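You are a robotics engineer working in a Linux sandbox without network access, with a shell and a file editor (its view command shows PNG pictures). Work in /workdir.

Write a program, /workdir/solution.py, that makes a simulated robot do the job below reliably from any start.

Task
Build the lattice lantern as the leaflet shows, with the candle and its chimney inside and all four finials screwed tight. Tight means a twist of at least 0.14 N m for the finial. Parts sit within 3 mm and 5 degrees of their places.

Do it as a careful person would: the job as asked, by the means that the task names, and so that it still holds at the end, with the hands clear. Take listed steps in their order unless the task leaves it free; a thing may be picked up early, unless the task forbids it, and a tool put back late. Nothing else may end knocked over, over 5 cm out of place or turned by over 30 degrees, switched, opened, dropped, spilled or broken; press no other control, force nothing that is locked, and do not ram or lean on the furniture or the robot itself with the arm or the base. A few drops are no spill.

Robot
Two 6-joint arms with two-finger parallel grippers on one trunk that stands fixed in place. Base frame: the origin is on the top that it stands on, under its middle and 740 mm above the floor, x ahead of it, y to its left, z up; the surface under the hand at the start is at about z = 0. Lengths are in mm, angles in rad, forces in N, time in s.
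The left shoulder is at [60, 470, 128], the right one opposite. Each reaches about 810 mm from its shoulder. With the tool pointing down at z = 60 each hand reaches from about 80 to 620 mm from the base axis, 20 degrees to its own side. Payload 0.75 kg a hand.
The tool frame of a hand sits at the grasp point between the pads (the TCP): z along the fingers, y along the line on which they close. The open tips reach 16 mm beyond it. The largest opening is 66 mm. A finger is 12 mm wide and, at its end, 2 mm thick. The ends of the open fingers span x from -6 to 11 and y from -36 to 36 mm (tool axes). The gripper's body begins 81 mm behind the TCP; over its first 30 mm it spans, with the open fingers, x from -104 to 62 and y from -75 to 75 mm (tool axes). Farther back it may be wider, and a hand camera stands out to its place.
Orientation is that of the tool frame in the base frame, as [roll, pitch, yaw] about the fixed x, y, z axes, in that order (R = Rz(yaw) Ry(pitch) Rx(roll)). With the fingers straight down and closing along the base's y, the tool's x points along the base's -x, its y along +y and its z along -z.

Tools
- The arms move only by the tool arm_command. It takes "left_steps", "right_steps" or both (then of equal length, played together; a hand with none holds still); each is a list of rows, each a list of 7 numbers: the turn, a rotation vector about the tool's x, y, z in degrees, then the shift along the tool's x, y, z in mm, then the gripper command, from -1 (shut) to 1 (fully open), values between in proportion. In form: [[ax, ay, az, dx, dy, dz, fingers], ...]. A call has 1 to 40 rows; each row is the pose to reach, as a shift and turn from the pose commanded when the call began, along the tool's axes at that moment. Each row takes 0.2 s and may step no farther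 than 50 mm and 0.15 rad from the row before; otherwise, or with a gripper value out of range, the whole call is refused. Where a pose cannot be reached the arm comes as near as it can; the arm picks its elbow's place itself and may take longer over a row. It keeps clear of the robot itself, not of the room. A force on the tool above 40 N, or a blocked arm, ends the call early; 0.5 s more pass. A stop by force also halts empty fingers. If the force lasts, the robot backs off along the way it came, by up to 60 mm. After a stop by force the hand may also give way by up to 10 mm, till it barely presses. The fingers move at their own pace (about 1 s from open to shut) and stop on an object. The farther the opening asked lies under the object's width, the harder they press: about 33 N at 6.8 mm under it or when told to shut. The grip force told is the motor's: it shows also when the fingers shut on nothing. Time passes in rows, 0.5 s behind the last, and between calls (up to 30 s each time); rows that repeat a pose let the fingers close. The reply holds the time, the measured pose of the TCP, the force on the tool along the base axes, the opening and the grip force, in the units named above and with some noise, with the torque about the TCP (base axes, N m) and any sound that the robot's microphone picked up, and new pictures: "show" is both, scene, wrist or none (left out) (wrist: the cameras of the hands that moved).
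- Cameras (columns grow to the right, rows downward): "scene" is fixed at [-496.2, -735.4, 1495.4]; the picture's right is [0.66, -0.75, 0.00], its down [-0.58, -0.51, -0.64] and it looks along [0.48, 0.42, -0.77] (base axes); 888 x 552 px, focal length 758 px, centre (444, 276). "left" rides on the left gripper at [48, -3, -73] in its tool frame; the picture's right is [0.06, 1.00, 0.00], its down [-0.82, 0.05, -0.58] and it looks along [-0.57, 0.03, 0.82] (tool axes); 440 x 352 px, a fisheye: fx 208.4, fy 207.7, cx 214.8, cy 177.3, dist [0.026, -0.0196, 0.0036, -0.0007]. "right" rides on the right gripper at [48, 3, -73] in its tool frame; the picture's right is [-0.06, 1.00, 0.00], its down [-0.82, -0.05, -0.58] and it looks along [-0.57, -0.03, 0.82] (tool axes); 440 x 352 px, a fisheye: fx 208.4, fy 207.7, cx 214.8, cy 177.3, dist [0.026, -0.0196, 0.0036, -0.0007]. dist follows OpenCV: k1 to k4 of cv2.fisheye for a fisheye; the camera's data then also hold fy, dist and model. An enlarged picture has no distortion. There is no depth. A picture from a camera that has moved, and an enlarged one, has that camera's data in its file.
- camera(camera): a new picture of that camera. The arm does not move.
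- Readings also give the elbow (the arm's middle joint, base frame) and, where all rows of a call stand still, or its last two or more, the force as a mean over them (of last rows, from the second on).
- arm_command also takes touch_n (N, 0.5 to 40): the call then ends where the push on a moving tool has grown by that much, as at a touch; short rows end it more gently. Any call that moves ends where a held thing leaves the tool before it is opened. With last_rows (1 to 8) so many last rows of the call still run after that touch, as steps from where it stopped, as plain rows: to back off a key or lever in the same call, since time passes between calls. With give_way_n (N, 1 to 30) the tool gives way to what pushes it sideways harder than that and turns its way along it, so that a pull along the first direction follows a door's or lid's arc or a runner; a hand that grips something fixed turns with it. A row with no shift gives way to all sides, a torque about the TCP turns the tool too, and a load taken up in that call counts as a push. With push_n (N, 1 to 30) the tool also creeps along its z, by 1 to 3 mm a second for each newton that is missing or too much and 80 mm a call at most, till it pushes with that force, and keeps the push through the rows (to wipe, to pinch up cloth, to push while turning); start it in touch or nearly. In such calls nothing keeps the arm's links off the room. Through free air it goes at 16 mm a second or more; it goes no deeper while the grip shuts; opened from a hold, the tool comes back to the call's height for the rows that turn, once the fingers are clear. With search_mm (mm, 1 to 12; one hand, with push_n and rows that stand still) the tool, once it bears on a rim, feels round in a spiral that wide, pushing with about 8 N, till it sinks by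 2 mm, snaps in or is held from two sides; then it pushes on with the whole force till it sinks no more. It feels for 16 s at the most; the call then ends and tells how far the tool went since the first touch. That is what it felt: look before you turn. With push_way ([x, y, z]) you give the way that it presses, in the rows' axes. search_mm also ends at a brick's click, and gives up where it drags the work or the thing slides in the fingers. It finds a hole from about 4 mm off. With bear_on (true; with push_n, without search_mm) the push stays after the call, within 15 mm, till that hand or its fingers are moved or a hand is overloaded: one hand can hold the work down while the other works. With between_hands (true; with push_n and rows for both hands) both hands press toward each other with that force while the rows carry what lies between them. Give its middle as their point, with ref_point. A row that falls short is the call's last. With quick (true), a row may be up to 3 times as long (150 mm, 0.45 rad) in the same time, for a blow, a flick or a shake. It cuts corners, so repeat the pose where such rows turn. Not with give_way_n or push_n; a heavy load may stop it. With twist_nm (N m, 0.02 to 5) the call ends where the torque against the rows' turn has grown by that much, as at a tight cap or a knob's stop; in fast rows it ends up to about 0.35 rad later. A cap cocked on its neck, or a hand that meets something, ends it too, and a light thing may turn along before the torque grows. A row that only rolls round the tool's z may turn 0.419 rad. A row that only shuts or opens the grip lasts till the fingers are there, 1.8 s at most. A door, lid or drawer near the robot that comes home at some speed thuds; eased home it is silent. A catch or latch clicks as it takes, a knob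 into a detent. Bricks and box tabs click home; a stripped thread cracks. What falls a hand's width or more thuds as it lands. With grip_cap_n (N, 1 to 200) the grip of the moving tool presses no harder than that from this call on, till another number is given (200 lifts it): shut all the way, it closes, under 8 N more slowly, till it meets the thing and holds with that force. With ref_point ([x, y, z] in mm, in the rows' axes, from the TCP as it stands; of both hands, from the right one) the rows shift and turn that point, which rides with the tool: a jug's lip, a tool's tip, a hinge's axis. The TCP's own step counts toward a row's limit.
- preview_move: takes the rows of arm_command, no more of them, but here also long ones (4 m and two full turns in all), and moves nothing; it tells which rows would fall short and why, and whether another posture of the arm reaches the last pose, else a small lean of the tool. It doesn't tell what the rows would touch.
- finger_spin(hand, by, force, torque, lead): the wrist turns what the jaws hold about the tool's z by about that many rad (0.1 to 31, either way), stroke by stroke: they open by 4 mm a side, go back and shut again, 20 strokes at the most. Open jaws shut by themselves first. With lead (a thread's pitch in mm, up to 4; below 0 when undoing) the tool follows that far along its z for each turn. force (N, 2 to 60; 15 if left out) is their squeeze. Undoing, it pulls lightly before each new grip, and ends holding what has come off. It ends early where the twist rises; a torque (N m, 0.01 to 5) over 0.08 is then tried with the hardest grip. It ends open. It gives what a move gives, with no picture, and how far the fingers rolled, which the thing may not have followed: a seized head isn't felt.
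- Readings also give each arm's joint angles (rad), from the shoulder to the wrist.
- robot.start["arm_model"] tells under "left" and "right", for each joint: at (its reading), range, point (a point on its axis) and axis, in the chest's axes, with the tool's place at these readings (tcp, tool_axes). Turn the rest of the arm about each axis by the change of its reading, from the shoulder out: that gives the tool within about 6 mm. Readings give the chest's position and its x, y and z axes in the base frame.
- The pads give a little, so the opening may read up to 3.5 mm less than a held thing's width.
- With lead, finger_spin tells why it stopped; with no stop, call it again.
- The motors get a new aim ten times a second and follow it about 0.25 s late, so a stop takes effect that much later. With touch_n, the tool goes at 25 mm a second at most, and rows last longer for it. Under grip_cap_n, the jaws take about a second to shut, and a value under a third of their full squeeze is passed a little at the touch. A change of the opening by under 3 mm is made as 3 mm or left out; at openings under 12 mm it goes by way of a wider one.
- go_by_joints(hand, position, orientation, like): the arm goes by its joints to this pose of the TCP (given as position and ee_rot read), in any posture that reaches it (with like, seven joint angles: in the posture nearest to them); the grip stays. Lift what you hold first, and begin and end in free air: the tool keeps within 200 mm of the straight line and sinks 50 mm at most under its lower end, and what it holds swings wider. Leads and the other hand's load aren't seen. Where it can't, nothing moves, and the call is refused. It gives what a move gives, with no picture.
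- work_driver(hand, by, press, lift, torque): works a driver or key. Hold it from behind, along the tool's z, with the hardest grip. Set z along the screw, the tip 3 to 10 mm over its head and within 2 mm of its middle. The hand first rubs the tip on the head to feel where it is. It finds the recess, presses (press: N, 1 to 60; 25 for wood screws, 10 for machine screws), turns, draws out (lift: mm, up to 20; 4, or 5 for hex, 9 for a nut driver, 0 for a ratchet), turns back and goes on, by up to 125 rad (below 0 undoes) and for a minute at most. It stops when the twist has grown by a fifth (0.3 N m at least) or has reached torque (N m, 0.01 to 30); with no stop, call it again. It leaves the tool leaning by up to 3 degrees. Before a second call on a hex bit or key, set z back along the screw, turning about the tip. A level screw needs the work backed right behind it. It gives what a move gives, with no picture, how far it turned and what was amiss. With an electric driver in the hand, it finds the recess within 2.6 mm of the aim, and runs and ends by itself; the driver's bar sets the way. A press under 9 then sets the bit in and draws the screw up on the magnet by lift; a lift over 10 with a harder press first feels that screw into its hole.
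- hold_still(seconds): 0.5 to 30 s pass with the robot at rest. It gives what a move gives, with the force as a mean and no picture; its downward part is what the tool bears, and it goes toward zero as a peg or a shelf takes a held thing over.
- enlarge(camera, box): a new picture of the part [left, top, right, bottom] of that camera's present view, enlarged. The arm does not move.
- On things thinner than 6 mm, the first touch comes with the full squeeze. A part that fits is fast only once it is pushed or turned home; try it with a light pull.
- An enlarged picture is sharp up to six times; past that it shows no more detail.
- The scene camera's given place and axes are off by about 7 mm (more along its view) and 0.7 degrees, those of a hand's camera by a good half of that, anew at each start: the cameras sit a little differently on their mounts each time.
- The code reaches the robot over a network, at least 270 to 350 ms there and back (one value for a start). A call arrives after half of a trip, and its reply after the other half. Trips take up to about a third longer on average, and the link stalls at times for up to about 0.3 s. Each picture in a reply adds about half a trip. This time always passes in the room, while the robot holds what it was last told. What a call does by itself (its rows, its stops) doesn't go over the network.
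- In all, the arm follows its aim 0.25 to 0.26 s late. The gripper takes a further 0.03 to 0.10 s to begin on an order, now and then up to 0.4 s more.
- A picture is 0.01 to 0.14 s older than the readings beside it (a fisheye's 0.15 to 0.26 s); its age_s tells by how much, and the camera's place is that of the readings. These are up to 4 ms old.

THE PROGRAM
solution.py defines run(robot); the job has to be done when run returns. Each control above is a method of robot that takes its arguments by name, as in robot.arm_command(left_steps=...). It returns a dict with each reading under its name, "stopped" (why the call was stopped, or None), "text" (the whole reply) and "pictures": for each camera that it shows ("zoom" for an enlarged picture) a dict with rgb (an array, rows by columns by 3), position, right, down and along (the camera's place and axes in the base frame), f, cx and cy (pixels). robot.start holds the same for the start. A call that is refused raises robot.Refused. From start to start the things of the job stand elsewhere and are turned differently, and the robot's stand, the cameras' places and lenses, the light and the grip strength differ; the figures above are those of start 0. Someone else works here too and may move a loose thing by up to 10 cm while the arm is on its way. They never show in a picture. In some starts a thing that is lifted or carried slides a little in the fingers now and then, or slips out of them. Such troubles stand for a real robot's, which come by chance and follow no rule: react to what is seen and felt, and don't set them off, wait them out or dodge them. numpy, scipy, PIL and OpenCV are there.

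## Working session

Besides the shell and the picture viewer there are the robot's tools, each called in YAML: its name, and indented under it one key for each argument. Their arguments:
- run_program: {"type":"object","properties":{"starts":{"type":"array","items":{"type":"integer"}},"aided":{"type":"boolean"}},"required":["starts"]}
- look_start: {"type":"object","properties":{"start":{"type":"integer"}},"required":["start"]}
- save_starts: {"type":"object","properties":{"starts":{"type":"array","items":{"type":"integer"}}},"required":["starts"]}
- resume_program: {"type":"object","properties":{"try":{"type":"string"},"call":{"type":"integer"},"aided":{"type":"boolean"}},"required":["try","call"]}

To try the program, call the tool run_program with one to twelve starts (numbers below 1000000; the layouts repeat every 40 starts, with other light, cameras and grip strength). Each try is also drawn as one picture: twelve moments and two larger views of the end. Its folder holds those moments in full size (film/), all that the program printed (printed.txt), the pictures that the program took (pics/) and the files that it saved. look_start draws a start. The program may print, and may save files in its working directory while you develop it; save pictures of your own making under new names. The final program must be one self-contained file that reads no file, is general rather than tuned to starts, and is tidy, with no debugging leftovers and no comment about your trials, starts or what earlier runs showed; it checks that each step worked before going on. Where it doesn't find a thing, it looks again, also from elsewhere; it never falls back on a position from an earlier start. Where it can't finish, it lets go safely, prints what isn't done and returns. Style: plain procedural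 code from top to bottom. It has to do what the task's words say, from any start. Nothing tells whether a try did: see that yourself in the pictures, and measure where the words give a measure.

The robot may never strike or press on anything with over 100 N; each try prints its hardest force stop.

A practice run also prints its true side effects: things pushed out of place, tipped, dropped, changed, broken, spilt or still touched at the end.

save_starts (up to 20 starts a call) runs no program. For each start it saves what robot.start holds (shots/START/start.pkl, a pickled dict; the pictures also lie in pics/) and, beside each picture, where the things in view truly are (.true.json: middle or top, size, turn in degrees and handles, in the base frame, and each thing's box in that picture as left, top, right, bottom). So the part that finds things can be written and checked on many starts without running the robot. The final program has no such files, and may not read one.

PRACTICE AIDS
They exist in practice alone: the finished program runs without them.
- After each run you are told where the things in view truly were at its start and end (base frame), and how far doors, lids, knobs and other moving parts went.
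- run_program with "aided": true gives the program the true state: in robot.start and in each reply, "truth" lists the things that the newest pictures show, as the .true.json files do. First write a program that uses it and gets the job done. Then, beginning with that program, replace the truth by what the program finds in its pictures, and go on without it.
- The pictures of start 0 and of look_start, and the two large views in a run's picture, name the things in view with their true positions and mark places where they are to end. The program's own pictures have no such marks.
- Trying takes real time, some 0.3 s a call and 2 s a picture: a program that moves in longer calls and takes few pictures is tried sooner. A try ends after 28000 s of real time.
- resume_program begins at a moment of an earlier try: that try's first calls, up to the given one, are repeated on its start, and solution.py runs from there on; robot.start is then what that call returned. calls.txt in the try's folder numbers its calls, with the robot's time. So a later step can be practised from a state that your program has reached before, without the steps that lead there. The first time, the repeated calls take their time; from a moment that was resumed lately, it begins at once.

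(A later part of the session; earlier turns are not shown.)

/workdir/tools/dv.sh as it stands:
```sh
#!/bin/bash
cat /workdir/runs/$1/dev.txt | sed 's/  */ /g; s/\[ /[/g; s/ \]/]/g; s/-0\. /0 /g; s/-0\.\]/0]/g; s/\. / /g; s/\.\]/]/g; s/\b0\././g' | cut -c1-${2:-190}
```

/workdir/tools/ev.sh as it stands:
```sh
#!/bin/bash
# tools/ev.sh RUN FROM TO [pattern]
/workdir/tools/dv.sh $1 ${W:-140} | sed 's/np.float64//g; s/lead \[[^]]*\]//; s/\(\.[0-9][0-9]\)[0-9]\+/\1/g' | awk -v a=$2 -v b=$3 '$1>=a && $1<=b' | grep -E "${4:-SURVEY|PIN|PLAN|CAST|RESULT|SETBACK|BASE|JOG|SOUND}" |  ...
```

run_program:
  starts: [170,171,172,173,174,175,176,177,178,179,180,181]

```text
start 170: the program ran to its end; ended at 3451 s after 1615 calls; force stops 0; side effects: none; picture: runs/034_start170/film.png
truly, at the start (base frame, mm): grooved post middle [430.0, 325.0, 75.0], turned -90.0 degrees; lattice panel middle [290.0, 295.0, 71.0], turned 0.0 degrees; grooved post middle [430.0, 270.0, 75.0], turned -90.0 degrees; lattice panel middle [290.0, 250.0, 71.0], turned 0.0 degrees; grooved post middle [430.0, 215.0, 75.0], turned -90.0 degrees; lattice panel middle [290.0, 205.0, 71.0], turned 0.0 degrees; grooved post middle [430.0, 160.0, 75.0], turned -90.0 degrees; lattice panel middle [290.0, 160.0, 71.0], turned 0.0 degrees; candle cup middle [273.0, -203.0, 21.0], turned 112.0 degrees; pillar candle middle [147.0, -217.0, 16.0], turned -87.0 degrees; chimney middle [325.0, -285.0, 65.0], turned -9.0 degrees; top frame middle [410.0, -170.0, 18.0], turned -90.0 degrees; copper hood middle [230.0, -325.0, 38.0], turned -73.0 degrees; finial middle [221.0, -68.0, 21.0], turned -155.0 degrees; finial middle [184.0, 301.0, 9.0], turned 178.0 degrees; finial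 middle [535.0, 177.0, 9.0], turned -106.0 degrees
truly, at the end (base frame, mm): grooved post middle [322.0, -55.0, 90.0], turned -100.0 degrees; lattice panel middle [331.0, -4.0, 93.0], turned 81.0 degrees; grooved post middle [220.0, -40.0, 90.0], turned -99.0 degrees; lattice panel middle [227.0, 11.0, 93.0], turned 82.0 degrees; grooved post middle [338.0, 48.0, 90.0], turned -97.0 degrees; lattice panel middle [287.0, 55.0, 93.0], turned 171.0 degrees; grooved post middle [235.0, 63.0, 90.0], turned -100.0 degrees; lattice panel middle [271.0, -48.0, 93.0], turned -8.0 degrees; candle cup middle [278.0, 4.0, 43.0], turned -55.0 degrees; pillar candle middle [278.0, 4.0, 68.0], turned 19.0 degrees; chimney middle [278.0, 4.0, 91.0], turned 175.0 degrees; top frame middle [279.0, 4.0, 159.0], turned -99.0 degrees; copper hood middle [280.0, 4.0, 184.0], turned 171.0 degrees; finial middle [220.0, -40.0, 180.0], turned 42.0 degrees; finial middle [235.0, 63.0, 180.0], turned -126.0 degrees; finial middle [338.0, 48.0, 180.0], turned -144.0 degrees
The lantern is built and its finials are tight.

start 171: the program ran to its end; ended at 3341 s after 1454 calls; force stops 0; side effects: none; picture: runs/034_start171/film.png
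truly, at the start (base frame, mm): grooved post middle [380.0, 275.0, 75.0], turned -90.0 degrees; lattice panel middle [240.0, 245.0, 71.0], turned 0.0 degrees; grooved post middle [380.0, 220.0, 75.0], turned -90.0 degrees; lattice panel middle [240.0, 200.0, 71.0], turned 0.0 degrees; grooved post middle [380.0, 165.0, 75.0], turned -90.0 degrees; lattice panel middle [240.0, 155.0, 71.0], turned 0.0 degrees; grooved post middle [380.0, 110.0, 75.0], turned -90.0 degrees; lattice panel middle [240.0, 110.0, 71.0], turned 0.0 degrees; candle cup middle [197.0, -190.0, 21.0], turned 28.0 degrees; pillar candle middle [225.0, -411.0, 42.0], turned -113.0 degrees; chimney middle [168.0, -343.0, 65.0], turned -14.0 degrees; top frame middle [360.0, -220.0, 18.0], turned -90.0 degrees; copper hood middle [341.0, -413.0, 38.0], turned -85.0 degrees; finial middle [245.0, 76.0, 21.0], turned 149.0 degrees; finial middle [426.0, 96.0, 21.0], turned 31.0 degrees; finial middle [241.0, -349.0, 21.0], turned 162.0 degrees
truly, at the end (base frame, mm): grooved post middle [326.0, -32.0, 90.0], turned -91.0 degrees; lattice panel middle [222.0, 20.0, 93.0], turned 90.0 degrees; grooved post middle [222.0, -32.0, 90.0], turned -90.0 degrees; lattice panel middle [274.0, 72.0, 93.0], turned 180.0 degrees; grooved post middle [326.0, 72.0, 90.0], turned -89.0 degrees; lattice panel middle [326.0, 20.0, 93.0], turned 90.0 degrees; grooved post middle [222.0, 72.0, 90.0], turned -91.0 degrees; lattice panel middle [273.0, -32.0, 93.0], turned 0.0 degrees; candle cup middle [273.0, 20.0, 43.0], turned 48.0 degrees; pillar candle middle [274.0, 19.0, 68.0], turned -177.0 degrees; chimney middle [273.0, 19.0, 91.0], turned -169.0 degrees; top frame middle [274.0, 20.0, 159.0], turned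 -90.0 degrees; copper hood middle [274.0, 21.0, 184.0], turned 180.0 degrees; finial middle [222.0, 72.0, 180.0], turned -114.0 degrees; finial middle [326.0, 72.0, 180.0], turned 23.0 degrees; finial middle [221.0, -32.0, 180.0], turned 62.0 degrees
Trying again: stopped in row 6 (right hand): the held thing left the tool; the commanded pose is now the measured one.
Trying again: stopped in row 6 (left hand): the held thing left the tool; the commanded pose is now the measured one.
The lantern is built and its finials are tight.

start 172: the program ran to its end; ended at 3090 s after 1346 calls; force stops 0; side effects: none; picture: runs/034_start172/film.png
truly, at the start (base frame, mm): grooved post middle [380.0, 325.0, 75.0], turned -90.0 degrees; lattice panel middle [240.0, 295.0, 71.0], turned 0.0 degrees; grooved post middle [380.0, 270.0, 75.0], turned -90.0 degrees; lattice panel middle [240.0, 250.0, 71.0], turned 0.0 degrees; grooved post middle [380.0, 215.0, 75.0], turned -90.0 degrees; lattice panel middle [240.0, 205.0, 71.0], turned 0.0 degrees; grooved post middle [380.0, 160.0, 75.0], turned -90.0 degrees; lattice panel middle [240.0, 160.0, 71.0], turned 0.0 degrees; candle cup middle [233.0, -114.0, 21.0], turned -170.0 degrees; pillar candle middle [104.0, -80.0, 16.0], turned -89.0 degrees; chimney middle [181.0, -305.0, 65.0], turned 134.0 degrees; top frame middle [360.0, -170.0, 18.0], turned -90.0 degrees; copper hood middle [425.0, -341.0, 38.0], turned -170.0 degrees; finial middle [481.0, 192.0, 15.0], turned -25.0 degrees; finial middle [138.0, -220.0, 9.0], turned -106.0 degrees; finial middle [285.0, -270.0, 21.0], turned 101.0 degrees
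truly, at the end (base frame, mm): grooved post middle [328.0, -59.0, 90.0], turned -93.0 degrees; lattice panel middle [331.0, -6.0, 93.0], turned 87.0 degrees; grooved post middle [224.0, -53.0, 90.0], turned -93.0 degrees; lattice panel middle [227.0, -1.0, 93.0], turned 87.0 degrees; grooved post middle [334.0, 45.0, 90.0], turned -92.0 degrees; lattice panel middle [282.0, 48.0, 93.0], turned 177.0 degrees; grooved post middle [230.0, 51.0, 90.0], turned -5.0 degrees; lattice panel middle [276.0, -56.0, 93.0], turned -3.0 degrees; candle cup middle [279.0, -4.0, 43.0], turned 88.0 degrees; pillar candle middle [280.0, -4.0, 68.0], turned 46.0 degrees; chimney middle [279.0, -5.0, 91.0], turned -62.0 degrees; top frame middle [279.0, -3.0, 159.0], turned -93.0 degrees; copper hood middle [278.0, -2.0, 184.0], turned -3.0 degrees; finial middle [334.0, 46.0, 180.0], turned -45.0 degrees; finial middle [230.0, 51.0, 180.0], turned -117.0 degrees; finial middle [225.0, -53.0, 180.0], turned 77.0 degrees
Trying again: the cup is not where it was.
The lantern is built and its finials are tight.

start 173: the program ran to its end; ended at 3035 s after 1303 calls; force stops 0; side effects: none; picture: runs/034_start173/film.png
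truly, at the start (base frame, mm): grooved post middle [380.0, 325.0, 75.0], turned -90.0 degrees; lattice panel middle [240.0, 295.0, 71.0], turned 0.0 degrees; grooved post middle [380.0, 270.0, 75.0], turned -90.0 degrees; lattice panel middle [240.0, 250.0, 71.0], turned 0.0 degrees; grooved post middle [380.0, 215.0, 75.0], turned -90.0 degrees; lattice panel middle [240.0, 205.0, 71.0], turned 0.0 degrees; grooved post middle [380.0, 160.0, 75.0], turned -90.0 degrees; lattice panel middle [240.0, 160.0, 71.0], turned 0.0 degrees; candle cup middle [157.0, -178.0, 21.0], turned 95.0 degrees; pillar candle middle [105.0, -286.0, 16.0], turned -90.0 degrees; chimney middle [237.0, -364.0, 65.0], turned -85.0 degrees; top frame middle [321.0, -180.0, 18.0], turned -59.0 degrees; copper hood middle [434.0, -380.0, 36.0], turned 52.0 degrees; finial middle [183.0, 57.0, 21.0], turned 106.0 degrees; finial middle [428.0, 172.0, 21.0], turned 79.0 degrees; finial middle [245.0, -311.0, 21.0], turned -126.0 degrees
truly, at the end (base frame, mm): grooved post middle [330.0, -49.0, 90.0], turned -93.0 degrees; lattice panel middle [332.0, 3.0, 93.0], turned 88.0 degrees; grooved post middle [226.0, -46.0, 90.0], turned -91.0 degrees; lattice panel middle [228.0, 6.0, 93.0], turned 88.0 degrees; grooved post middle [334.0, 55.0, 90.0], turned -92.0 degrees; lattice panel middle [281.0, 57.0, 93.0], turned 178.0 degrees; grooved post middle [230.0, 59.0, 90.0], turned 89.0 degrees; lattice panel middle [279.0, -47.0, 93.0], turned 178.0 degrees; candle cup middle [281.0, 4.0, 43.0], turned -85.0 degrees; top frame middle [280.0, 5.0, 159.0], turned -92.0 degrees; copper hood middle [280.0, 5.0, 184.0], turned -92.0 degrees; finial middle [227.0, -46.0, 180.0], turned 79.0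 degrees; finial middle [230.0, 58.0, 180.0], turned -52.0 degrees; finial middle [330.0, -49.0, 180.0], turned 29.0 degrees; finial middle [334.0, 55.0, 180.0], turned 78.0 degrees
The lantern is built and its finials are tight.

start 174: the program ran to its end; ended at 3535 s after 1523 calls; force stops 1, the hardest at 40 N; side effects: none; picture: runs/034_start174/film.png
truly, at the start (base frame, mm): grooved post middle [430.0, 275.0, 75.0], turned -90.0 degrees; lattice panel middle [290.0, 245.0, 71.0], turned 0.0 degrees; grooved post middle [430.0, 220.0, 75.0], turned -90.0 degrees; lattice panel middle [290.0, 200.0, 71.0], turned 0.0 degrees; grooved post middle [430.0, 165.0, 75.0], turned -90.0 degrees; lattice panel middle [290.0, 155.0, 71.0], turned 0.0 degrees; grooved post middle [430.0, 110.0, 75.0], turned -90.0 degrees; lattice panel middle [290.0, 110.0, 71.0], turned 0.0 degrees; candle cup middle [270.0, -190.0, 21.0], turned -90.0 degrees; pillar candle middle [229.0, -254.0, 42.0], turned -69.0 degrees; chimney middle [232.0, -398.0, 65.0], turned 101.0 degrees; top frame middle [410.0, -220.0, 18.0], turned -90.0 degrees; copper hood middle [448.0, -357.0, 38.0], turned 57.0 degrees; finial middle [290.0, -258.0, 21.0], turned -48.0 degrees; finial middle [221.0, -81.0, 21.0], turned -147.0 degrees; finial middle [195.0, 74.0, 9.0], turned 138.0 degrees
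truly, at the end (base frame, mm): grooved post middle [331.0, -58.0, 90.0], turned -94.0 degrees; lattice panel middle [279.0, -55.0, 93.0], turned 176.0 degrees; grooved post middle [227.0, -51.0, 90.0], turned -94.0 degrees; lattice panel middle [335.0, -6.0, 93.0], turned 86.0 degrees; grooved post middle [338.0, 46.0, 90.0], turned -92.0 degrees; lattice panel middle [230.0, 0.0, 93.0], turned 86.0 degrees; grooved post middle [234.0, 53.0, 90.0], turned -95.0 degrees; lattice panel middle [285.0, 49.0, 93.0], turned -4.0 degrees; candle cup middle [282.0, -2.0, 43.0], turned 93.0 degrees; pillar candle middle [282.0, -2.0, 68.0], turned -35.0 degrees; chimney middle [283.0, -2.0, 91.0], turned -62.0 degrees; top frame middle [282.0, -3.0, 159.0], turned 176.0 degrees; copper hood middle [282.0, -3.0, 184.0], turned -94.0 degrees; finial middle [331.0, -58.0, 180.0], turned 61.0 degrees; finial middle [227.0, -51.0, 180.0], turned 76.0 degrees; finial middle [234.0, 53.0, 180.0], turned -102.0 degrees
Trying again: stopped in row 8 (left hand): the force on the tool passed its limit at 40 N (the readings are from after the stop); the commanded pose is now the measured one.
Trying again: the panel is not where it was.
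The lantern is built and its finials are tight.

start 175: the program ran to its end; ended at 3145 s after 1437 calls; force stops 0; side effects: none; picture: runs/034_start175/film.png
truly, at the start (base frame, mm): grooved post middle [380.0, 325.0, 75.0], turned -90.0 degrees; lattice panel middle [240.0, 295.0, 71.0], turned 0.0 degrees; grooved post middle [380.0, 270.0, 75.0], turned -90.0 degrees; lattice panel middle [240.0, 250.0, 71.0], turned 0.0 degrees; grooved post middle [380.0, 215.0, 75.0], turned -90.0 degrees; lattice panel middle [240.0, 205.0, 71.0], turned 0.0 degrees; grooved post middle [380.0, 160.0, 75.0], turned -90.0 degrees; lattice panel middle [240.0, 160.0, 71.0], turned 0.0 degrees; candle cup middle [148.0, -174.0, 19.0], turned -104.0 degrees; pillar candle middle [107.0, -256.0, 16.0], turned 90.0 degrees; chimney middle [333.0, -311.0, 65.0], turned -53.0 degrees; top frame middle [360.0, -170.0, 18.0], turned -90.0 degrees; copper hood middle [422.0, -385.0, 34.0], turned 0.0 degrees; finial middle [320.0, 157.0, 21.0], turned 101.0 degrees; finial middle [248.0, -123.0, 21.0], turned -107.0 degrees; finial middle [147.0, 297.0, 13.0], turned 135.0 degrees
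truly, at the end (base frame, mm): grooved post middle [332.0, -53.0, 90.0], turned -91.0 degrees; lattice panel middle [333.0, -1.0, 93.0], turned 89.0 degrees; grooved post middle [228.0, -52.0, 90.0], turned -90.0 degrees; lattice panel middle [228.0, -1.0, 93.0], turned 89.0 degrees; grooved post middle [333.0, 51.0, 90.0], turned -91.0 degrees; lattice panel middle [281.0, 52.0, 93.0], turned 179.0 degrees; grooved post middle [229.0, 52.0, 90.0], turned 90.0 degrees; lattice panel middle [280.0, -52.0, 93.0], turned 0.0 degrees; candle cup middle [280.0, 0.0, 43.0], turned 163.0 degrees; pillar candle middle [280.0, 0.0, 68.0], turned -12.0 degrees; chimney middle [280.0, 0.0, 91.0], turned 149.0 degrees; top frame middle [281.0, 0.0, 159.0], turned -91.0 degrees; copper hood middle [281.0, 0.0, 184.0], turned 179.0 degrees; finial middle [229.0, 52.0, 180.0], turned 21.0 degrees; finial middle [332.0, -53.0, 180.0], turned 109.0 degrees; finial middle [333.0, 51.0, 180.0], turned 155.0 degrees
Trying again: the finial is not where it was.
Trying again: stopped in row 6 (left hand): the held thing left the tool; the commanded pose is now the measured one.
Trying again: stopped in row 7 (right hand): the held thing left the tool; the commanded pose is now the measured one.
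The lantern is built and its finials are tight.

start 176: the program ran to its end; ended at 3098 s after 1413 calls; force stops 0; side effects: none; picture: runs/034_start176/film.png
truly, at the start (base frame, mm): grooved post middle [380.0, 325.0, 75.0], turned -90.0 degrees; lattice panel middle [240.0, 295.0, 71.0], turned 0.0 degrees; grooved post middle [380.0, 270.0, 75.0], turned -90.0 degrees; lattice panel middle [240.0, 250.0, 71.0], turned 0.0 degrees; grooved post middle [380.0, 215.0, 75.0], turned -90.0 degrees; lattice panel middle [240.0, 205.0, 71.0], turned 0.0 degrees; grooved post middle [380.0, 160.0, 75.0], turned -90.0 degrees; lattice panel middle [240.0, 160.0, 71.0], turned 0.0 degrees; candle cup middle [162.0, -138.0, 21.0], turned -28.0 degrees; pillar candle middle [444.0, -308.0, 42.0], turned 25.0 degrees; chimney middle [174.0, -342.0, 65.0], turned 177.0 degrees; top frame middle [360.0, -170.0, 18.0], turned -90.0 degrees; copper hood middle [344.0, -383.0, 35.0], turned -156.0 degrees; finial middle [150.0, 69.0, 13.0], turned 175.0 degrees; finial middle [157.0, 6.0, 21.0], turned 164.0 degrees; finial middle [215.0, -219.0, 21.0], turned -155.0 degrees
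truly, at the end (base frame, mm): grooved post middle [322.0, -44.0, 90.0], turned -97.0 degrees; lattice panel middle [269.0, -38.0, 93.0], turned 174.0 degrees; grooved post middle [218.0, -33.0, 90.0], turned -96.0 degrees; lattice panel middle [327.0, 8.0, 93.0], turned 84.0 degrees; grooved post middle [332.0, 60.0, 90.0], turned -95.0 degrees; lattice panel middle [223.0, 19.0, 93.0], turned 84.0 degrees; grooved post middle [229.0, 70.0, 90.0], turned -8.0 degrees; lattice panel middle [281.0, 65.0, 93.0], turned 174.0 degrees; candle cup middle [275.0, 14.0, 43.0], turned 7.0 degrees; pillar candle middle [274.0, 13.0, 68.0], turned 80.0 degrees; chimney middle [275.0, 14.0, 91.0], turned -6.0 degrees; top frame middle [276.0, 14.0, 159.0], turned -96.0 degrees; copper hood middle [276.0, 14.0, 184.0], turned -6.0 degrees; finial middle [332.0, 60.0, 180.0], turned 155.0 degrees; finial middle [229.0, 70.0, 180.0], turned 1.0 degrees; finial middle [218.0, -33.0, 180.0], turned 79.0 degrees
Trying again: the cup is not where it was.
Trying again: stopped in row 8 (right hand): the held thing left the tool; the commanded pose is now the measured one.
Trying again: stopped in row 16 (left hand): the held thing left the tool; the commanded pose is now the measured one.
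The lantern is built and its finials are tight.

start 177: the program ran to its end; ended at 3058 s after 1431 calls; force stops 0; side effects: none; picture: runs/034_start177/film.png
truly, at the start (base frame, mm): grooved post middle [380.0, 325.0, 75.0], turned -90.0 degrees; lattice panel middle [240.0, 295.0, 71.0], turned 0.0 degrees; grooved post middle [380.0, 270.0, 75.0], turned -90.0 degrees; lattice panel middle [240.0, 250.0, 71.0], turned 0.0 degrees; grooved post middle [380.0, 215.0, 75.0], turned -90.0 degrees; lattice panel middle [240.0, 205.0, 71.0], turned 0.0 degrees; grooved post middle [380.0, 160.0, 75.0], turned -90.0 degrees; lattice panel middle [240.0, 160.0, 71.0], turned 0.0 degrees; candle cup middle [141.0, -153.0, 17.0], turned 80.0 degrees; pillar candle middle [223.0, -179.0, 42.0], turned -111.0 degrees; chimney middle [243.0, -271.0, 65.0], turned 149.0 degrees; top frame middle [360.0, -170.0, 18.0], turned -90.0 degrees; copper hood middle [360.0, -359.0, 38.0], turned 170.0 degrees; finial middle [179.0, 325.0, 21.0], turned 160.0 degrees; finial middle [440.0, 167.0, 21.0], turned -89.0 degrees; finial middle [167.0, 248.0, 21.0], turned 135.0 degrees
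truly, at the end (base frame, mm): grooved post middle [333.0, -53.0, 90.0], turned -93.0 degrees; lattice panel middle [281.0, -49.0, 93.0], turned 176.0 degrees; grooved post middle [230.0, -45.0, 90.0], turned -94.0 degrees; lattice panel middle [337.0, 0.0, 93.0], turned 86.0 degrees; grooved post middle [341.0, 51.0, 90.0], turned -95.0 degrees; lattice panel middle [234.0, 7.0, 93.0], turned 86.0 degrees; grooved post middle [237.0, 58.0, 90.0], turned -4.0 degrees; lattice panel middle [288.0, 55.0, 93.0], turned 176.0 degrees; candle cup middle [286.0, 3.0, 43.0], turned -17.0 degrees; pillar candle middle [286.0, 3.0, 68.0], turned 3.0 degrees; chimney middle [286.0, 3.0, 91.0], turned -34.0 degrees; top frame middle [285.0, 3.0, 159.0], turned 176.0 degrees; copper hood middle [284.0, 3.0, 184.0], turned 86.0 degrees; finial middle [334.0, -53.0, 180.0], turned 107.0 degrees; finial middle [237.0, 59.0, 180.0], turned 35.0 degrees; finial middle [341.0, 51.0, 180.0], turned -39.0 degrees
Trying again: stopped in row 6 (right hand): the held thing left the tool; the commanded pose is now the measured one.
Trying again: stopped in row 10 (left hand): the held thing left the tool; the commanded pose is now the measured one.
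The lantern is built and its finials are tight.

start 178: the program ran to its end; ended at 3188 s after 1380 calls; force stops 0; side effects: none; picture: runs/034_start178/film.png
truly, at the start (base frame, mm): grooved post middle [430.0, 325.0, 75.0], turned -90.0 degrees; lattice panel middle [290.0, 295.0, 71.0], turned 0.0 degrees; grooved post middle [430.0, 270.0, 75.0], turned -90.0 degrees; lattice panel middle [290.0, 250.0, 71.0], turned 0.0 degrees; grooved post middle [430.0, 215.0, 75.0], turned -90.0 degrees; lattice panel middle [290.0, 205.0, 71.0], turned 0.0 degrees; grooved post middle [430.0, 160.0, 75.0], turned -90.0 degrees; lattice panel middle [290.0, 160.0, 71.0], turned 0.0 degrees; candle cup middle [215.0, -377.0, 17.0], turned 111.0 degrees; pillar candle middle [491.0, -322.0, 42.0], turned -44.0 degrees; chimney middle [219.0, -285.0, 65.0], turned 89.0 degrees; top frame middle [410.0, -170.0, 18.0], turned -90.0 degrees; copper hood middle [386.0, -321.0, 38.0], turned 30.0 degrees; finial middle [200.0, 270.0, 13.0], turned 180.0 degrees; finial middle [262.0, -111.0, 21.0], turned -160.0 degrees; finial middle [178.0, 100.0, 15.0], turned 159.0 degrees
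truly, at the end (base frame, mm): grooved post middle [334.0, -47.0, 90.0], turned -91.0 degrees; lattice panel middle [231.0, 8.0, 93.0], turned 89.0 degrees; grooved post middle [230.0, -44.0, 90.0], turned -91.0 degrees; lattice panel middle [284.0, 58.0, 93.0], turned 178.0 degrees; grooved post middle [336.0, 57.0, 90.0], turned -92.0 degrees; lattice panel middle [282.0, -45.0, 93.0], turned -1.0 degrees; grooved post middle [232.0, 60.0, 90.0], turned -92.0 degrees; lattice panel middle [335.0, 5.0, 93.0], turned 89.0 degrees; candle cup middle [283.0, 7.0, 43.0], turned -41.0 degrees; pillar candle middle [284.0, 7.0, 68.0], turned 24.0 degrees; chimney middle [283.0, 8.0, 91.0], turned -102.0 degrees; top frame middle [283.0, 7.0, 159.0], turned 178.0 degrees; copper hood middle [284.0, 6.0, 184.0], turned 178.0 degrees; finial middle [233.0, 60.0, 180.0], turned -56.0 degrees; finial middle [334.0, -47.0, 180.0], turned 63.0 degrees; finial middle [230.0, -44.0, 180.0], turned 155.0 degrees
Trying again: the hood is not where it was.
The lantern is built and its finials are tight.

start 179: the program ran to its end; ended at 3212 s after 1463 calls; force stops 0; side effects: none; picture: runs/034_start179/film.png
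truly, at the start (base frame, mm): grooved post middle [380.0, 325.0, 75.0], turned -90.0 degrees; lattice panel middle [240.0, 295.0, 71.0], turned 0.0 degrees; grooved post middle [380.0, 270.0, 75.0], turned -90.0 degrees; lattice panel middle [240.0, 250.0, 71.0], turned 0.0 degrees; grooved post middle [380.0, 215.0, 75.0], turned -90.0 degrees; lattice panel middle [240.0, 205.0, 71.0], turned 0.0 degrees; grooved post middle [380.0, 160.0, 75.0], turned -90.0 degrees; lattice panel middle [240.0, 160.0, 71.0], turned 0.0 degrees; candle cup middle [208.0, -150.0, 21.0], turned -73.0 degrees; pillar candle middle [206.0, -8.0, 42.0], turned -24.0 degrees; chimney middle [224.0, -348.0, 65.0], turned 95.0 degrees; top frame middle [360.0, -170.0, 18.0], turned -90.0 degrees; copper hood middle [366.0, -356.0, 38.0], turned 141.0 degrees; finial middle [135.0, 294.0, 15.0], turned -166.0 degrees; finial middle [216.0, 49.0, 21.0], turned 88.0 degrees; finial middle [435.0, 179.0, 21.0], turned -112.0 degrees
truly, at the end (base frame, mm): grooved post middle [327.0, -40.0, 90.0], turned -91.0 degrees; lattice panel middle [329.0, 12.0, 93.0], turned 88.0 degrees; grooved post middle [223.0, -37.0, 90.0], turned -91.0 degrees; lattice panel middle [224.0, 15.0, 93.0], turned 88.0 degrees; grooved post middle [331.0, 64.0, 90.0], turned -92.0 degrees; lattice panel middle [279.0, 66.0, 93.0], turned 178.0 degrees; grooved post middle [226.0, 68.0, 90.0], turned -2.0 degrees; lattice panel middle [276.0, -39.0, 93.0], turned -2.0 degrees; candle cup middle [278.0, 13.0, 43.0], turned 160.0 degrees; pillar candle middle [278.0, 13.0, 68.0], turned -82.0 degrees; chimney middle [278.0, 12.0, 91.0], turned -79.0 degrees; top frame middle [277.0, 14.0, 159.0], turned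 -92.0 degrees; copper hood middle [277.0, 15.0, 184.0], turned -2.0 degrees; finial middle [331.0, 64.0, 180.0], turned 158.0 degrees; finial middle [327.0, -40.0, 180.0], turned 107.0 degrees; finial middle [227.0, 67.0, 180.0], turned 55.0 degrees
Trying again: stopped in row 8 (right hand): the held thing left the tool; the commanded pose is now the measured one.
The lantern is built and its finials are tight.

start 180: the program ran to its end; ended at 3203 s after 1409 calls; force stops 0; side effects: none; picture: runs/034_start180/film.png
truly, at the start (base frame, mm): grooved post middle [380.0, 325.0, 75.0], turned -90.0 degrees; lattice panel middle [240.0, 295.0, 71.0], turned 0.0 degrees; grooved post middle [380.0, 270.0, 75.0], turned -90.0 degrees; lattice panel middle [240.0, 250.0, 71.0], turned 0.0 degrees; grooved post middle [380.0, 215.0, 75.0], turned -90.0 degrees; lattice panel middle [240.0, 205.0, 71.0], turned 0.0 degrees; grooved post middle [380.0, 160.0, 75.0], turned -90.0 degrees; lattice panel middle [240.0, 160.0, 71.0], turned 0.0 degrees; candle cup middle [165.0, -111.0, 21.0], turned 179.0 degrees; pillar candle middle [244.0, -98.0, 42.0], turned 175.0 degrees; chimney middle [227.0, -354.0, 65.0], turned 101.0 degrees; top frame middle [382.0, -199.0, 18.0], turned 54.0 degrees; copper hood middle [422.0, -375.0, 36.0], turned -69.0 degrees; finial middle [213.0, 85.0, 21.0], turned -133.0 degrees; finial middle [126.0, 260.0, 9.0], turned -144.0 degrees; finial middle [150.0, 136.0, 13.0], turned -167.0 degrees
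truly, at the end (base frame, mm): grooved post middle [327.0, -50.0, 90.0], turned -93.0 degrees; lattice panel middle [330.0, 2.0, 93.0], turned 86.0 degrees; grooved post middle [224.0, -45.0, 90.0], turned -92.0 degrees; lattice panel middle [276.0, -48.0, 93.0], turned 177.0 degrees; grooved post middle [333.0, 53.0, 90.0], turned -93.0 degrees; lattice panel middle [226.0, 8.0, 93.0], turned 87.0 degrees; grooved post middle [229.0, 59.0, 90.0], turned 86.0 degrees; lattice panel middle [282.0, 56.0, 93.0], turned 177.0 degrees; candle cup middle [279.0, 4.0, 43.0], turned -166.0 degrees; pillar candle middle [278.0, 5.0, 68.0], turned 77.0 degrees; top frame middle [279.0, 4.0, 159.0], turned -3.0 degrees; copper hood middle [279.0, 4.0, 184.0], turned 87.0 degrees; finial middle [224.0, -45.0, 180.0], turned 65.0 degrees; finial middle [333.0, 53.0, 180.0], turned -23.0 degrees; finial middle [229.0, 59.0, 180.0], turned 104.0 degrees; finial middle [328.0, -50.0, 180.0], turned 161.0 degrees
The lantern is built and its finials are tight.

start 181: the program ran to its end; ended at 3243 s after 1464 calls; force stops 0; side effects: none; picture: runs/034_start181/film.png
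truly, at the start (base frame, mm): grooved post middle [380.0, 325.0, 75.0], turned -90.0 degrees; lattice panel middle [240.0, 295.0, 71.0], turned 0.0 degrees; grooved post middle [380.0, 270.0, 75.0], turned -90.0 degrees; lattice panel middle [240.0, 250.0, 71.0], turned 0.0 degrees; grooved post middle [380.0, 215.0, 75.0], turned -90.0 degrees; lattice panel middle [240.0, 205.0, 71.0], turned 0.0 degrees; grooved post middle [380.0, 160.0, 75.0], turned -90.0 degrees; lattice panel middle [240.0, 160.0, 71.0], turned 0.0 degrees; candle cup middle [220.0, -140.0, 21.0], turned -90.0 degrees; pillar candle middle [106.0, -150.0, 16.0], turned -90.0 degrees; chimney middle [199.0, -317.0, 65.0], turned -178.0 degrees; top frame middle [396.0, -201.0, 18.0], turned 30.0 degrees; copper hood middle [342.0, -378.0, 36.0], turned -134.0 degrees; finial middle [129.0, 346.0, 9.0], turned -71.0 degrees; finial middle [135.0, 7.0, 9.0], turned -135.0 degrees; finial middle [259.0, -280.0, 21.0], turned 177.0 degrees
truly, at the end (base frame, mm): grooved post middle [324.0, -38.0, 90.0], turned -93.0 degrees; lattice panel middle [327.0, 14.0, 93.0], turned 87.0 degrees; grooved post middle [220.0, -34.0, 90.0], turned -92.0 degrees; lattice panel middle [222.0, 19.0, 93.0], turned 87.0 degrees; grooved post middle [329.0, 66.0, 90.0], turned -92.0 degrees; lattice panel middle [277.0, 68.0, 93.0], turned 177.0 degrees; grooved post middle [225.0, 71.0, 90.0], turned -3.0 degrees; lattice panel middle [271.0, -36.0, 93.0], turned 178.0 degrees; candle cup middle [274.0, 16.0, 43.0], turned -54.0 degrees; pillar candle middle [274.0, 17.0, 68.0], turned 133.0 degrees; top frame middle [274.0, 16.0, 159.0], turned 177.0 degrees; copper hood middle [274.0, 16.0, 184.0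], turned 87.0 degrees; finial middle [329.0, 66.0, 180.0], turned 109.0 degrees; finial middle [324.0, -38.0, 180.0], turned 77.0 degrees; finial middle [220.0, -33.0, 180.0], turned 109.0 degrees; finial middle [225.0, 71.0, 180.0], turned -52.0 degrees
The lantern is built and its finials are tight.
```

```bash
cd /workdir && ls && wc -l src/*.py && diff -r src src_034 && echo same; grep -h TIGHTEN runs/034*/dev.txt | head -60
```

```text
__pycache__
lib0.py
pics
runs
shots
solution.py
src
src_025
src_026
src_028
src_030
src_032
src_033
src_034
start0
tools
   76 src/a_math.py
  125 src/b_shapes.py
  179 src/c_vision.py
  295 src/d_arm.py
  178 src/e_look.py
  320 src/f_search.py
  157 src/g_grasp.py
  336 src/h_handle.py
  229 src/i_job.py
 1895 total
same
1133   TIGHTEN True 0.25 5 0.28 by 0.12 19.5
1269   TIGHTEN True 0.25 3 0.27 by 0.05 20.8
1396   TIGHTEN True 0.25 6 0.28 by 0.17 19.5
1566   TIGHTEN True 0.25 7 0.33 by 0.18 19.5
950   TIGHTEN True 0.25 3 0.27 by 0.04 19.5
1129   TIGHTEN True 0.25 4 0.24 by 0.09 19.5
1267   TIGHTEN True 0.25 9 0.32 by 0.24 19.5
1406   TIGHTEN True 0.25 3 0.32 by 0.06 19.5
857   TIGHTEN True 0.25 6 0.29 by 0.15 19.5
1022   TIGHTEN True 0.25 5 0.27 by 0.13 19.5
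1167   TIGHTEN True 0.25 7 0.30 by 0.18 19.5
1299   TIGHTEN True 0.25 6 0.33 by 0.16 19.5
846   TIGHTEN True 0.25 8 0.31 by 0.22 19.4
991   TIGHTEN True 0.25 3 0.30 by 0.07 19.4
1129   TIGHTEN True 0.25 4 0.27 by 0.10 19.4
1260   TIGHTEN True 0.25 6 0.29 by 0.14 19.4
1066   TIGHTEN True 0.25 3 0.25 by 0.02 19.5
1222   TIGHTEN True 0.25 6 0.27 by 0.16 19.4
1346   TIGHTEN True 0.25 8 0.28 by 0.23 19.4
1476   TIGHTEN True 0.25 4 0.27 by 0.09 19.4
941   TIGHTEN True 0.25 5 0.29 by 0.13 19.4
1095   TIGHTEN True 0.25 4 0.26 by 0.08 19.4
1252   TIGHTEN True 0.25 5 0.26 by 0.11 19.4
1389   TIGHTEN True 0.25 5 0.30 by 0.13 19.4
914   TIGHTEN True 0.25 8 0.30 by 0.21 19.4
1060   TIGHTEN True 0.25 4 0.31 by 0.09 19.4
1203   TIGHTEN True 0.25 7 0.31 by 0.18 19.4
1363   TIGHTEN True 0.25 4 0.28 by 0.09 19.4
986   TIGHTEN True 0.25 9 0.32 by 0.22 19.5
1119   TIGHTEN True 0.25 6 0.31 by 0.15 19.5
1246   TIGHTEN True 0.25 7 0.27 by 0.19 19.5
1388   TIGHTEN True 0.25 5 0.26 by 0.12 19.5
866   TIGHTEN True 0.25 7 0.29 by 0.19 19.5
1029   TIGHTEN True 0.25 7 0.33 by 0.17 19.5
1162   TIGHTEN True 0.25 7 0.27 by 0.16 19.5
1308   TIGHTEN True 0.25 5 0.29 by 0.14 19.5
903   TIGHTEN True 0.25 6 0.24 by 0.16 19.5
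1065   TIGHTEN True 0.25 7 0.27 by 0.18 19.5
1201   TIGHTEN True 0.25 7 0.29 by 0.17 19.5
1419   TIGHTEN True 0.25 6 0.28 by 0.15 19.5
889   TIGHTEN True 0.25 8 0.29 by 0.22 19.4
1051   TIGHTEN True 0.25 3 0.35 by 0.04 19.4
1188   TIGHTEN True 0.25 4 0.27 by 0.08 19.4
1363   TIGHTEN True 0.25 5 0.28 by 0.13 19.4
965   TIGHTEN True 0.25 3 0.26 by 0.05 19.6
1126   TIGHTEN True 0.25 5 0.28 by 0.11 19.6
1266   TIGHTEN True 0.25 6 0.27 by 0.15 19.6
1419   TIGHTEN True 0.25 3 0.30 by 0.06 19.6
```

```bash
cd /workdir && python3 tools/stats.py 034 2>&1 | tail -60; tools/ev.sh 034_start173 0 500 RESULT | head -40
```

```text
34_start170 jogs 3 tw     [8, 8, 8, 8] maxF 31@1461 pane.64 pane.65 pane.63 pane.61 pane.63 pane.64 pane.68 pane.69 pane.66 pane.69 pane.68 pane.68 pane.67 pane.69 pane.66 pane.67 pane.67 pane.68 pane.68 pane.66 pane.63 pane.62
34_start171 jogs 1 tw     [8, 8, 8, 8] maxF 35@1322 pane.68 pane.67 pane.66 pane.67 pane.67 pane.64 pane.63 pane.61 pane.62 pane.67 pane.66 pane.66
34_start172 jogs 3 tw     [8, 8, 8, 8] maxF 30@569 pane.64 pane.65 pane.66 pane.66 pane.66 pane.66 pane.65 pane.64 pane.65 pane.67 pane.66 pane.66
34_start173 jogs 1 tw     [8, 8, 8, 8] maxF 31@1168 pane.72 pane.71 pane.67 pane.66 pane.66 pane.66 pane.63 pane.62 pane.63 pane.68 pane.66 pane.65
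34_start174 jogs 0 tw     [8, 8, 8, 8] maxF 32@714 pane.66 pane.63 pane.61 pane.62 pane.60 pane.68 pane.70 pane.68 pane.66 pane.66 pane.66 pane.68 pane.68 pane.68
34_start175 jogs 1 tw     [8, 8, 8, 8] maxF 33@1290 pane.70 pane.68 pane.67 pane.69 pane.68 pane.68 pane.63 pane.63 pane.62 pane.61 pane.62 pane.62 pane.62 pane.62 pane.61 pane.59 pane.58 pane.60
34_start176 jogs 1 tw     [8, 8, 8, 8] maxF 34@545 pane.67 pane.66 pane.65 pane.73 pane.70 pane.69 pane.65 pane.64 pane.65 pane.69 pane.68 pane.67
34_start177 jogs 1 tw     [8, 8, 8, 8] maxF 30@1290 pane.68 pane.66 pane.63 pane.70 pane.70 pane.69 pane.67 pane.67 pane.67 pane.69 pane.68 pane.67
34_start178 jogs 2 tw     [8, 8, 8, 8] maxF 30@196 pane.66 pane.63 pane.65 pane.65 pane.63 pane.62 pane.68 pane.67 pane.64 pane.65 pane.64 pane.63
34_start179 jogs 1 tw     [8, 8, 8, 8] maxF 30@545 pane.70 pane.69 pane.67 pane.66 pane.67 pane.67 pane.64 pane.61 pane.61 pane.67 pane.68 pane.68
34_start180 jogs 2 tw     [8, 8, 8, 8] maxF 29@575 pane.66 pane.66 pane.65 pane.64 pane.64 pane.64 pane.65 pane.64 pane.64 pane.72 pane.70 pane.66
34_start181 jogs 1 tw     [8, 8, 8, 8] maxF 35@1327 pane.68 pane.70 pane.68 pane.73 pane.72 pane.70 pane.69 pane.67 pane.67 pane.67 pane.66 pane.68 pane.68 pane.68 pane.67 pane.68 pane.69 pane.69
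cup [(-1, 1), (2, 12)]
candle [(2, 11), (3, 1)]
chimney [(-1, 1), (2, 11), (6, 1)]
post [(-1, 1), (2, 46), (4, 1), (5, 1)]
panel [(-1, 1), (0, 1), (3, 44), (5, 1), (9, 2), (13, 1)]
frame [(-1, 2), (0, 1), (2, 12)]
finial [(-1, 1), (1, 47), (2, 1)]
hood [(-1, 1), (2, 12)]
cup max xy 0.8 z -0.1..0.3 lean 0.2 sup 0.64
candle max xy 0.9 z -1.3..-0.4 lean 0.5 sup 0.59
chimney max xy 2.8 z -0.6..1.0 lean 1.2 sup 0.48
post max xy 1.1 z -0.6..1.2 lean 0.4 sup 0.51
panel max xy 3.3 z -0.5..0.6 lean 1.7 sup 0.56
frame max xy 1.1 z -0.1..0.1 lean 0.2 sup 0.65
finial max xy 0.7 z -0.4..0.3 lean 0.6 sup 0.52
hood max xy 0.7 z 0.0..0.4 lean 0.4 sup 0.67
225 RESULT cup True [-.1 .7 -.1 .1 0 -.2] .67
263 RESULT candle True [-.4 -.3 -1.3 -.4 .1 0] .66
297 RESULT chimney True [.1 -.5 -.4 -.1 -.2 0] .49
343 RESULT post True [.1 .4 -.3 0 .1 0] .69
392 RESULT post True [.1 -.4 0 0 0 -.6] .69
442 RESULT post True [0 .3 0 0 0 1] .68
488 RESULT post False [.1 -.2 5.7 -.3 0 .4] .67
```

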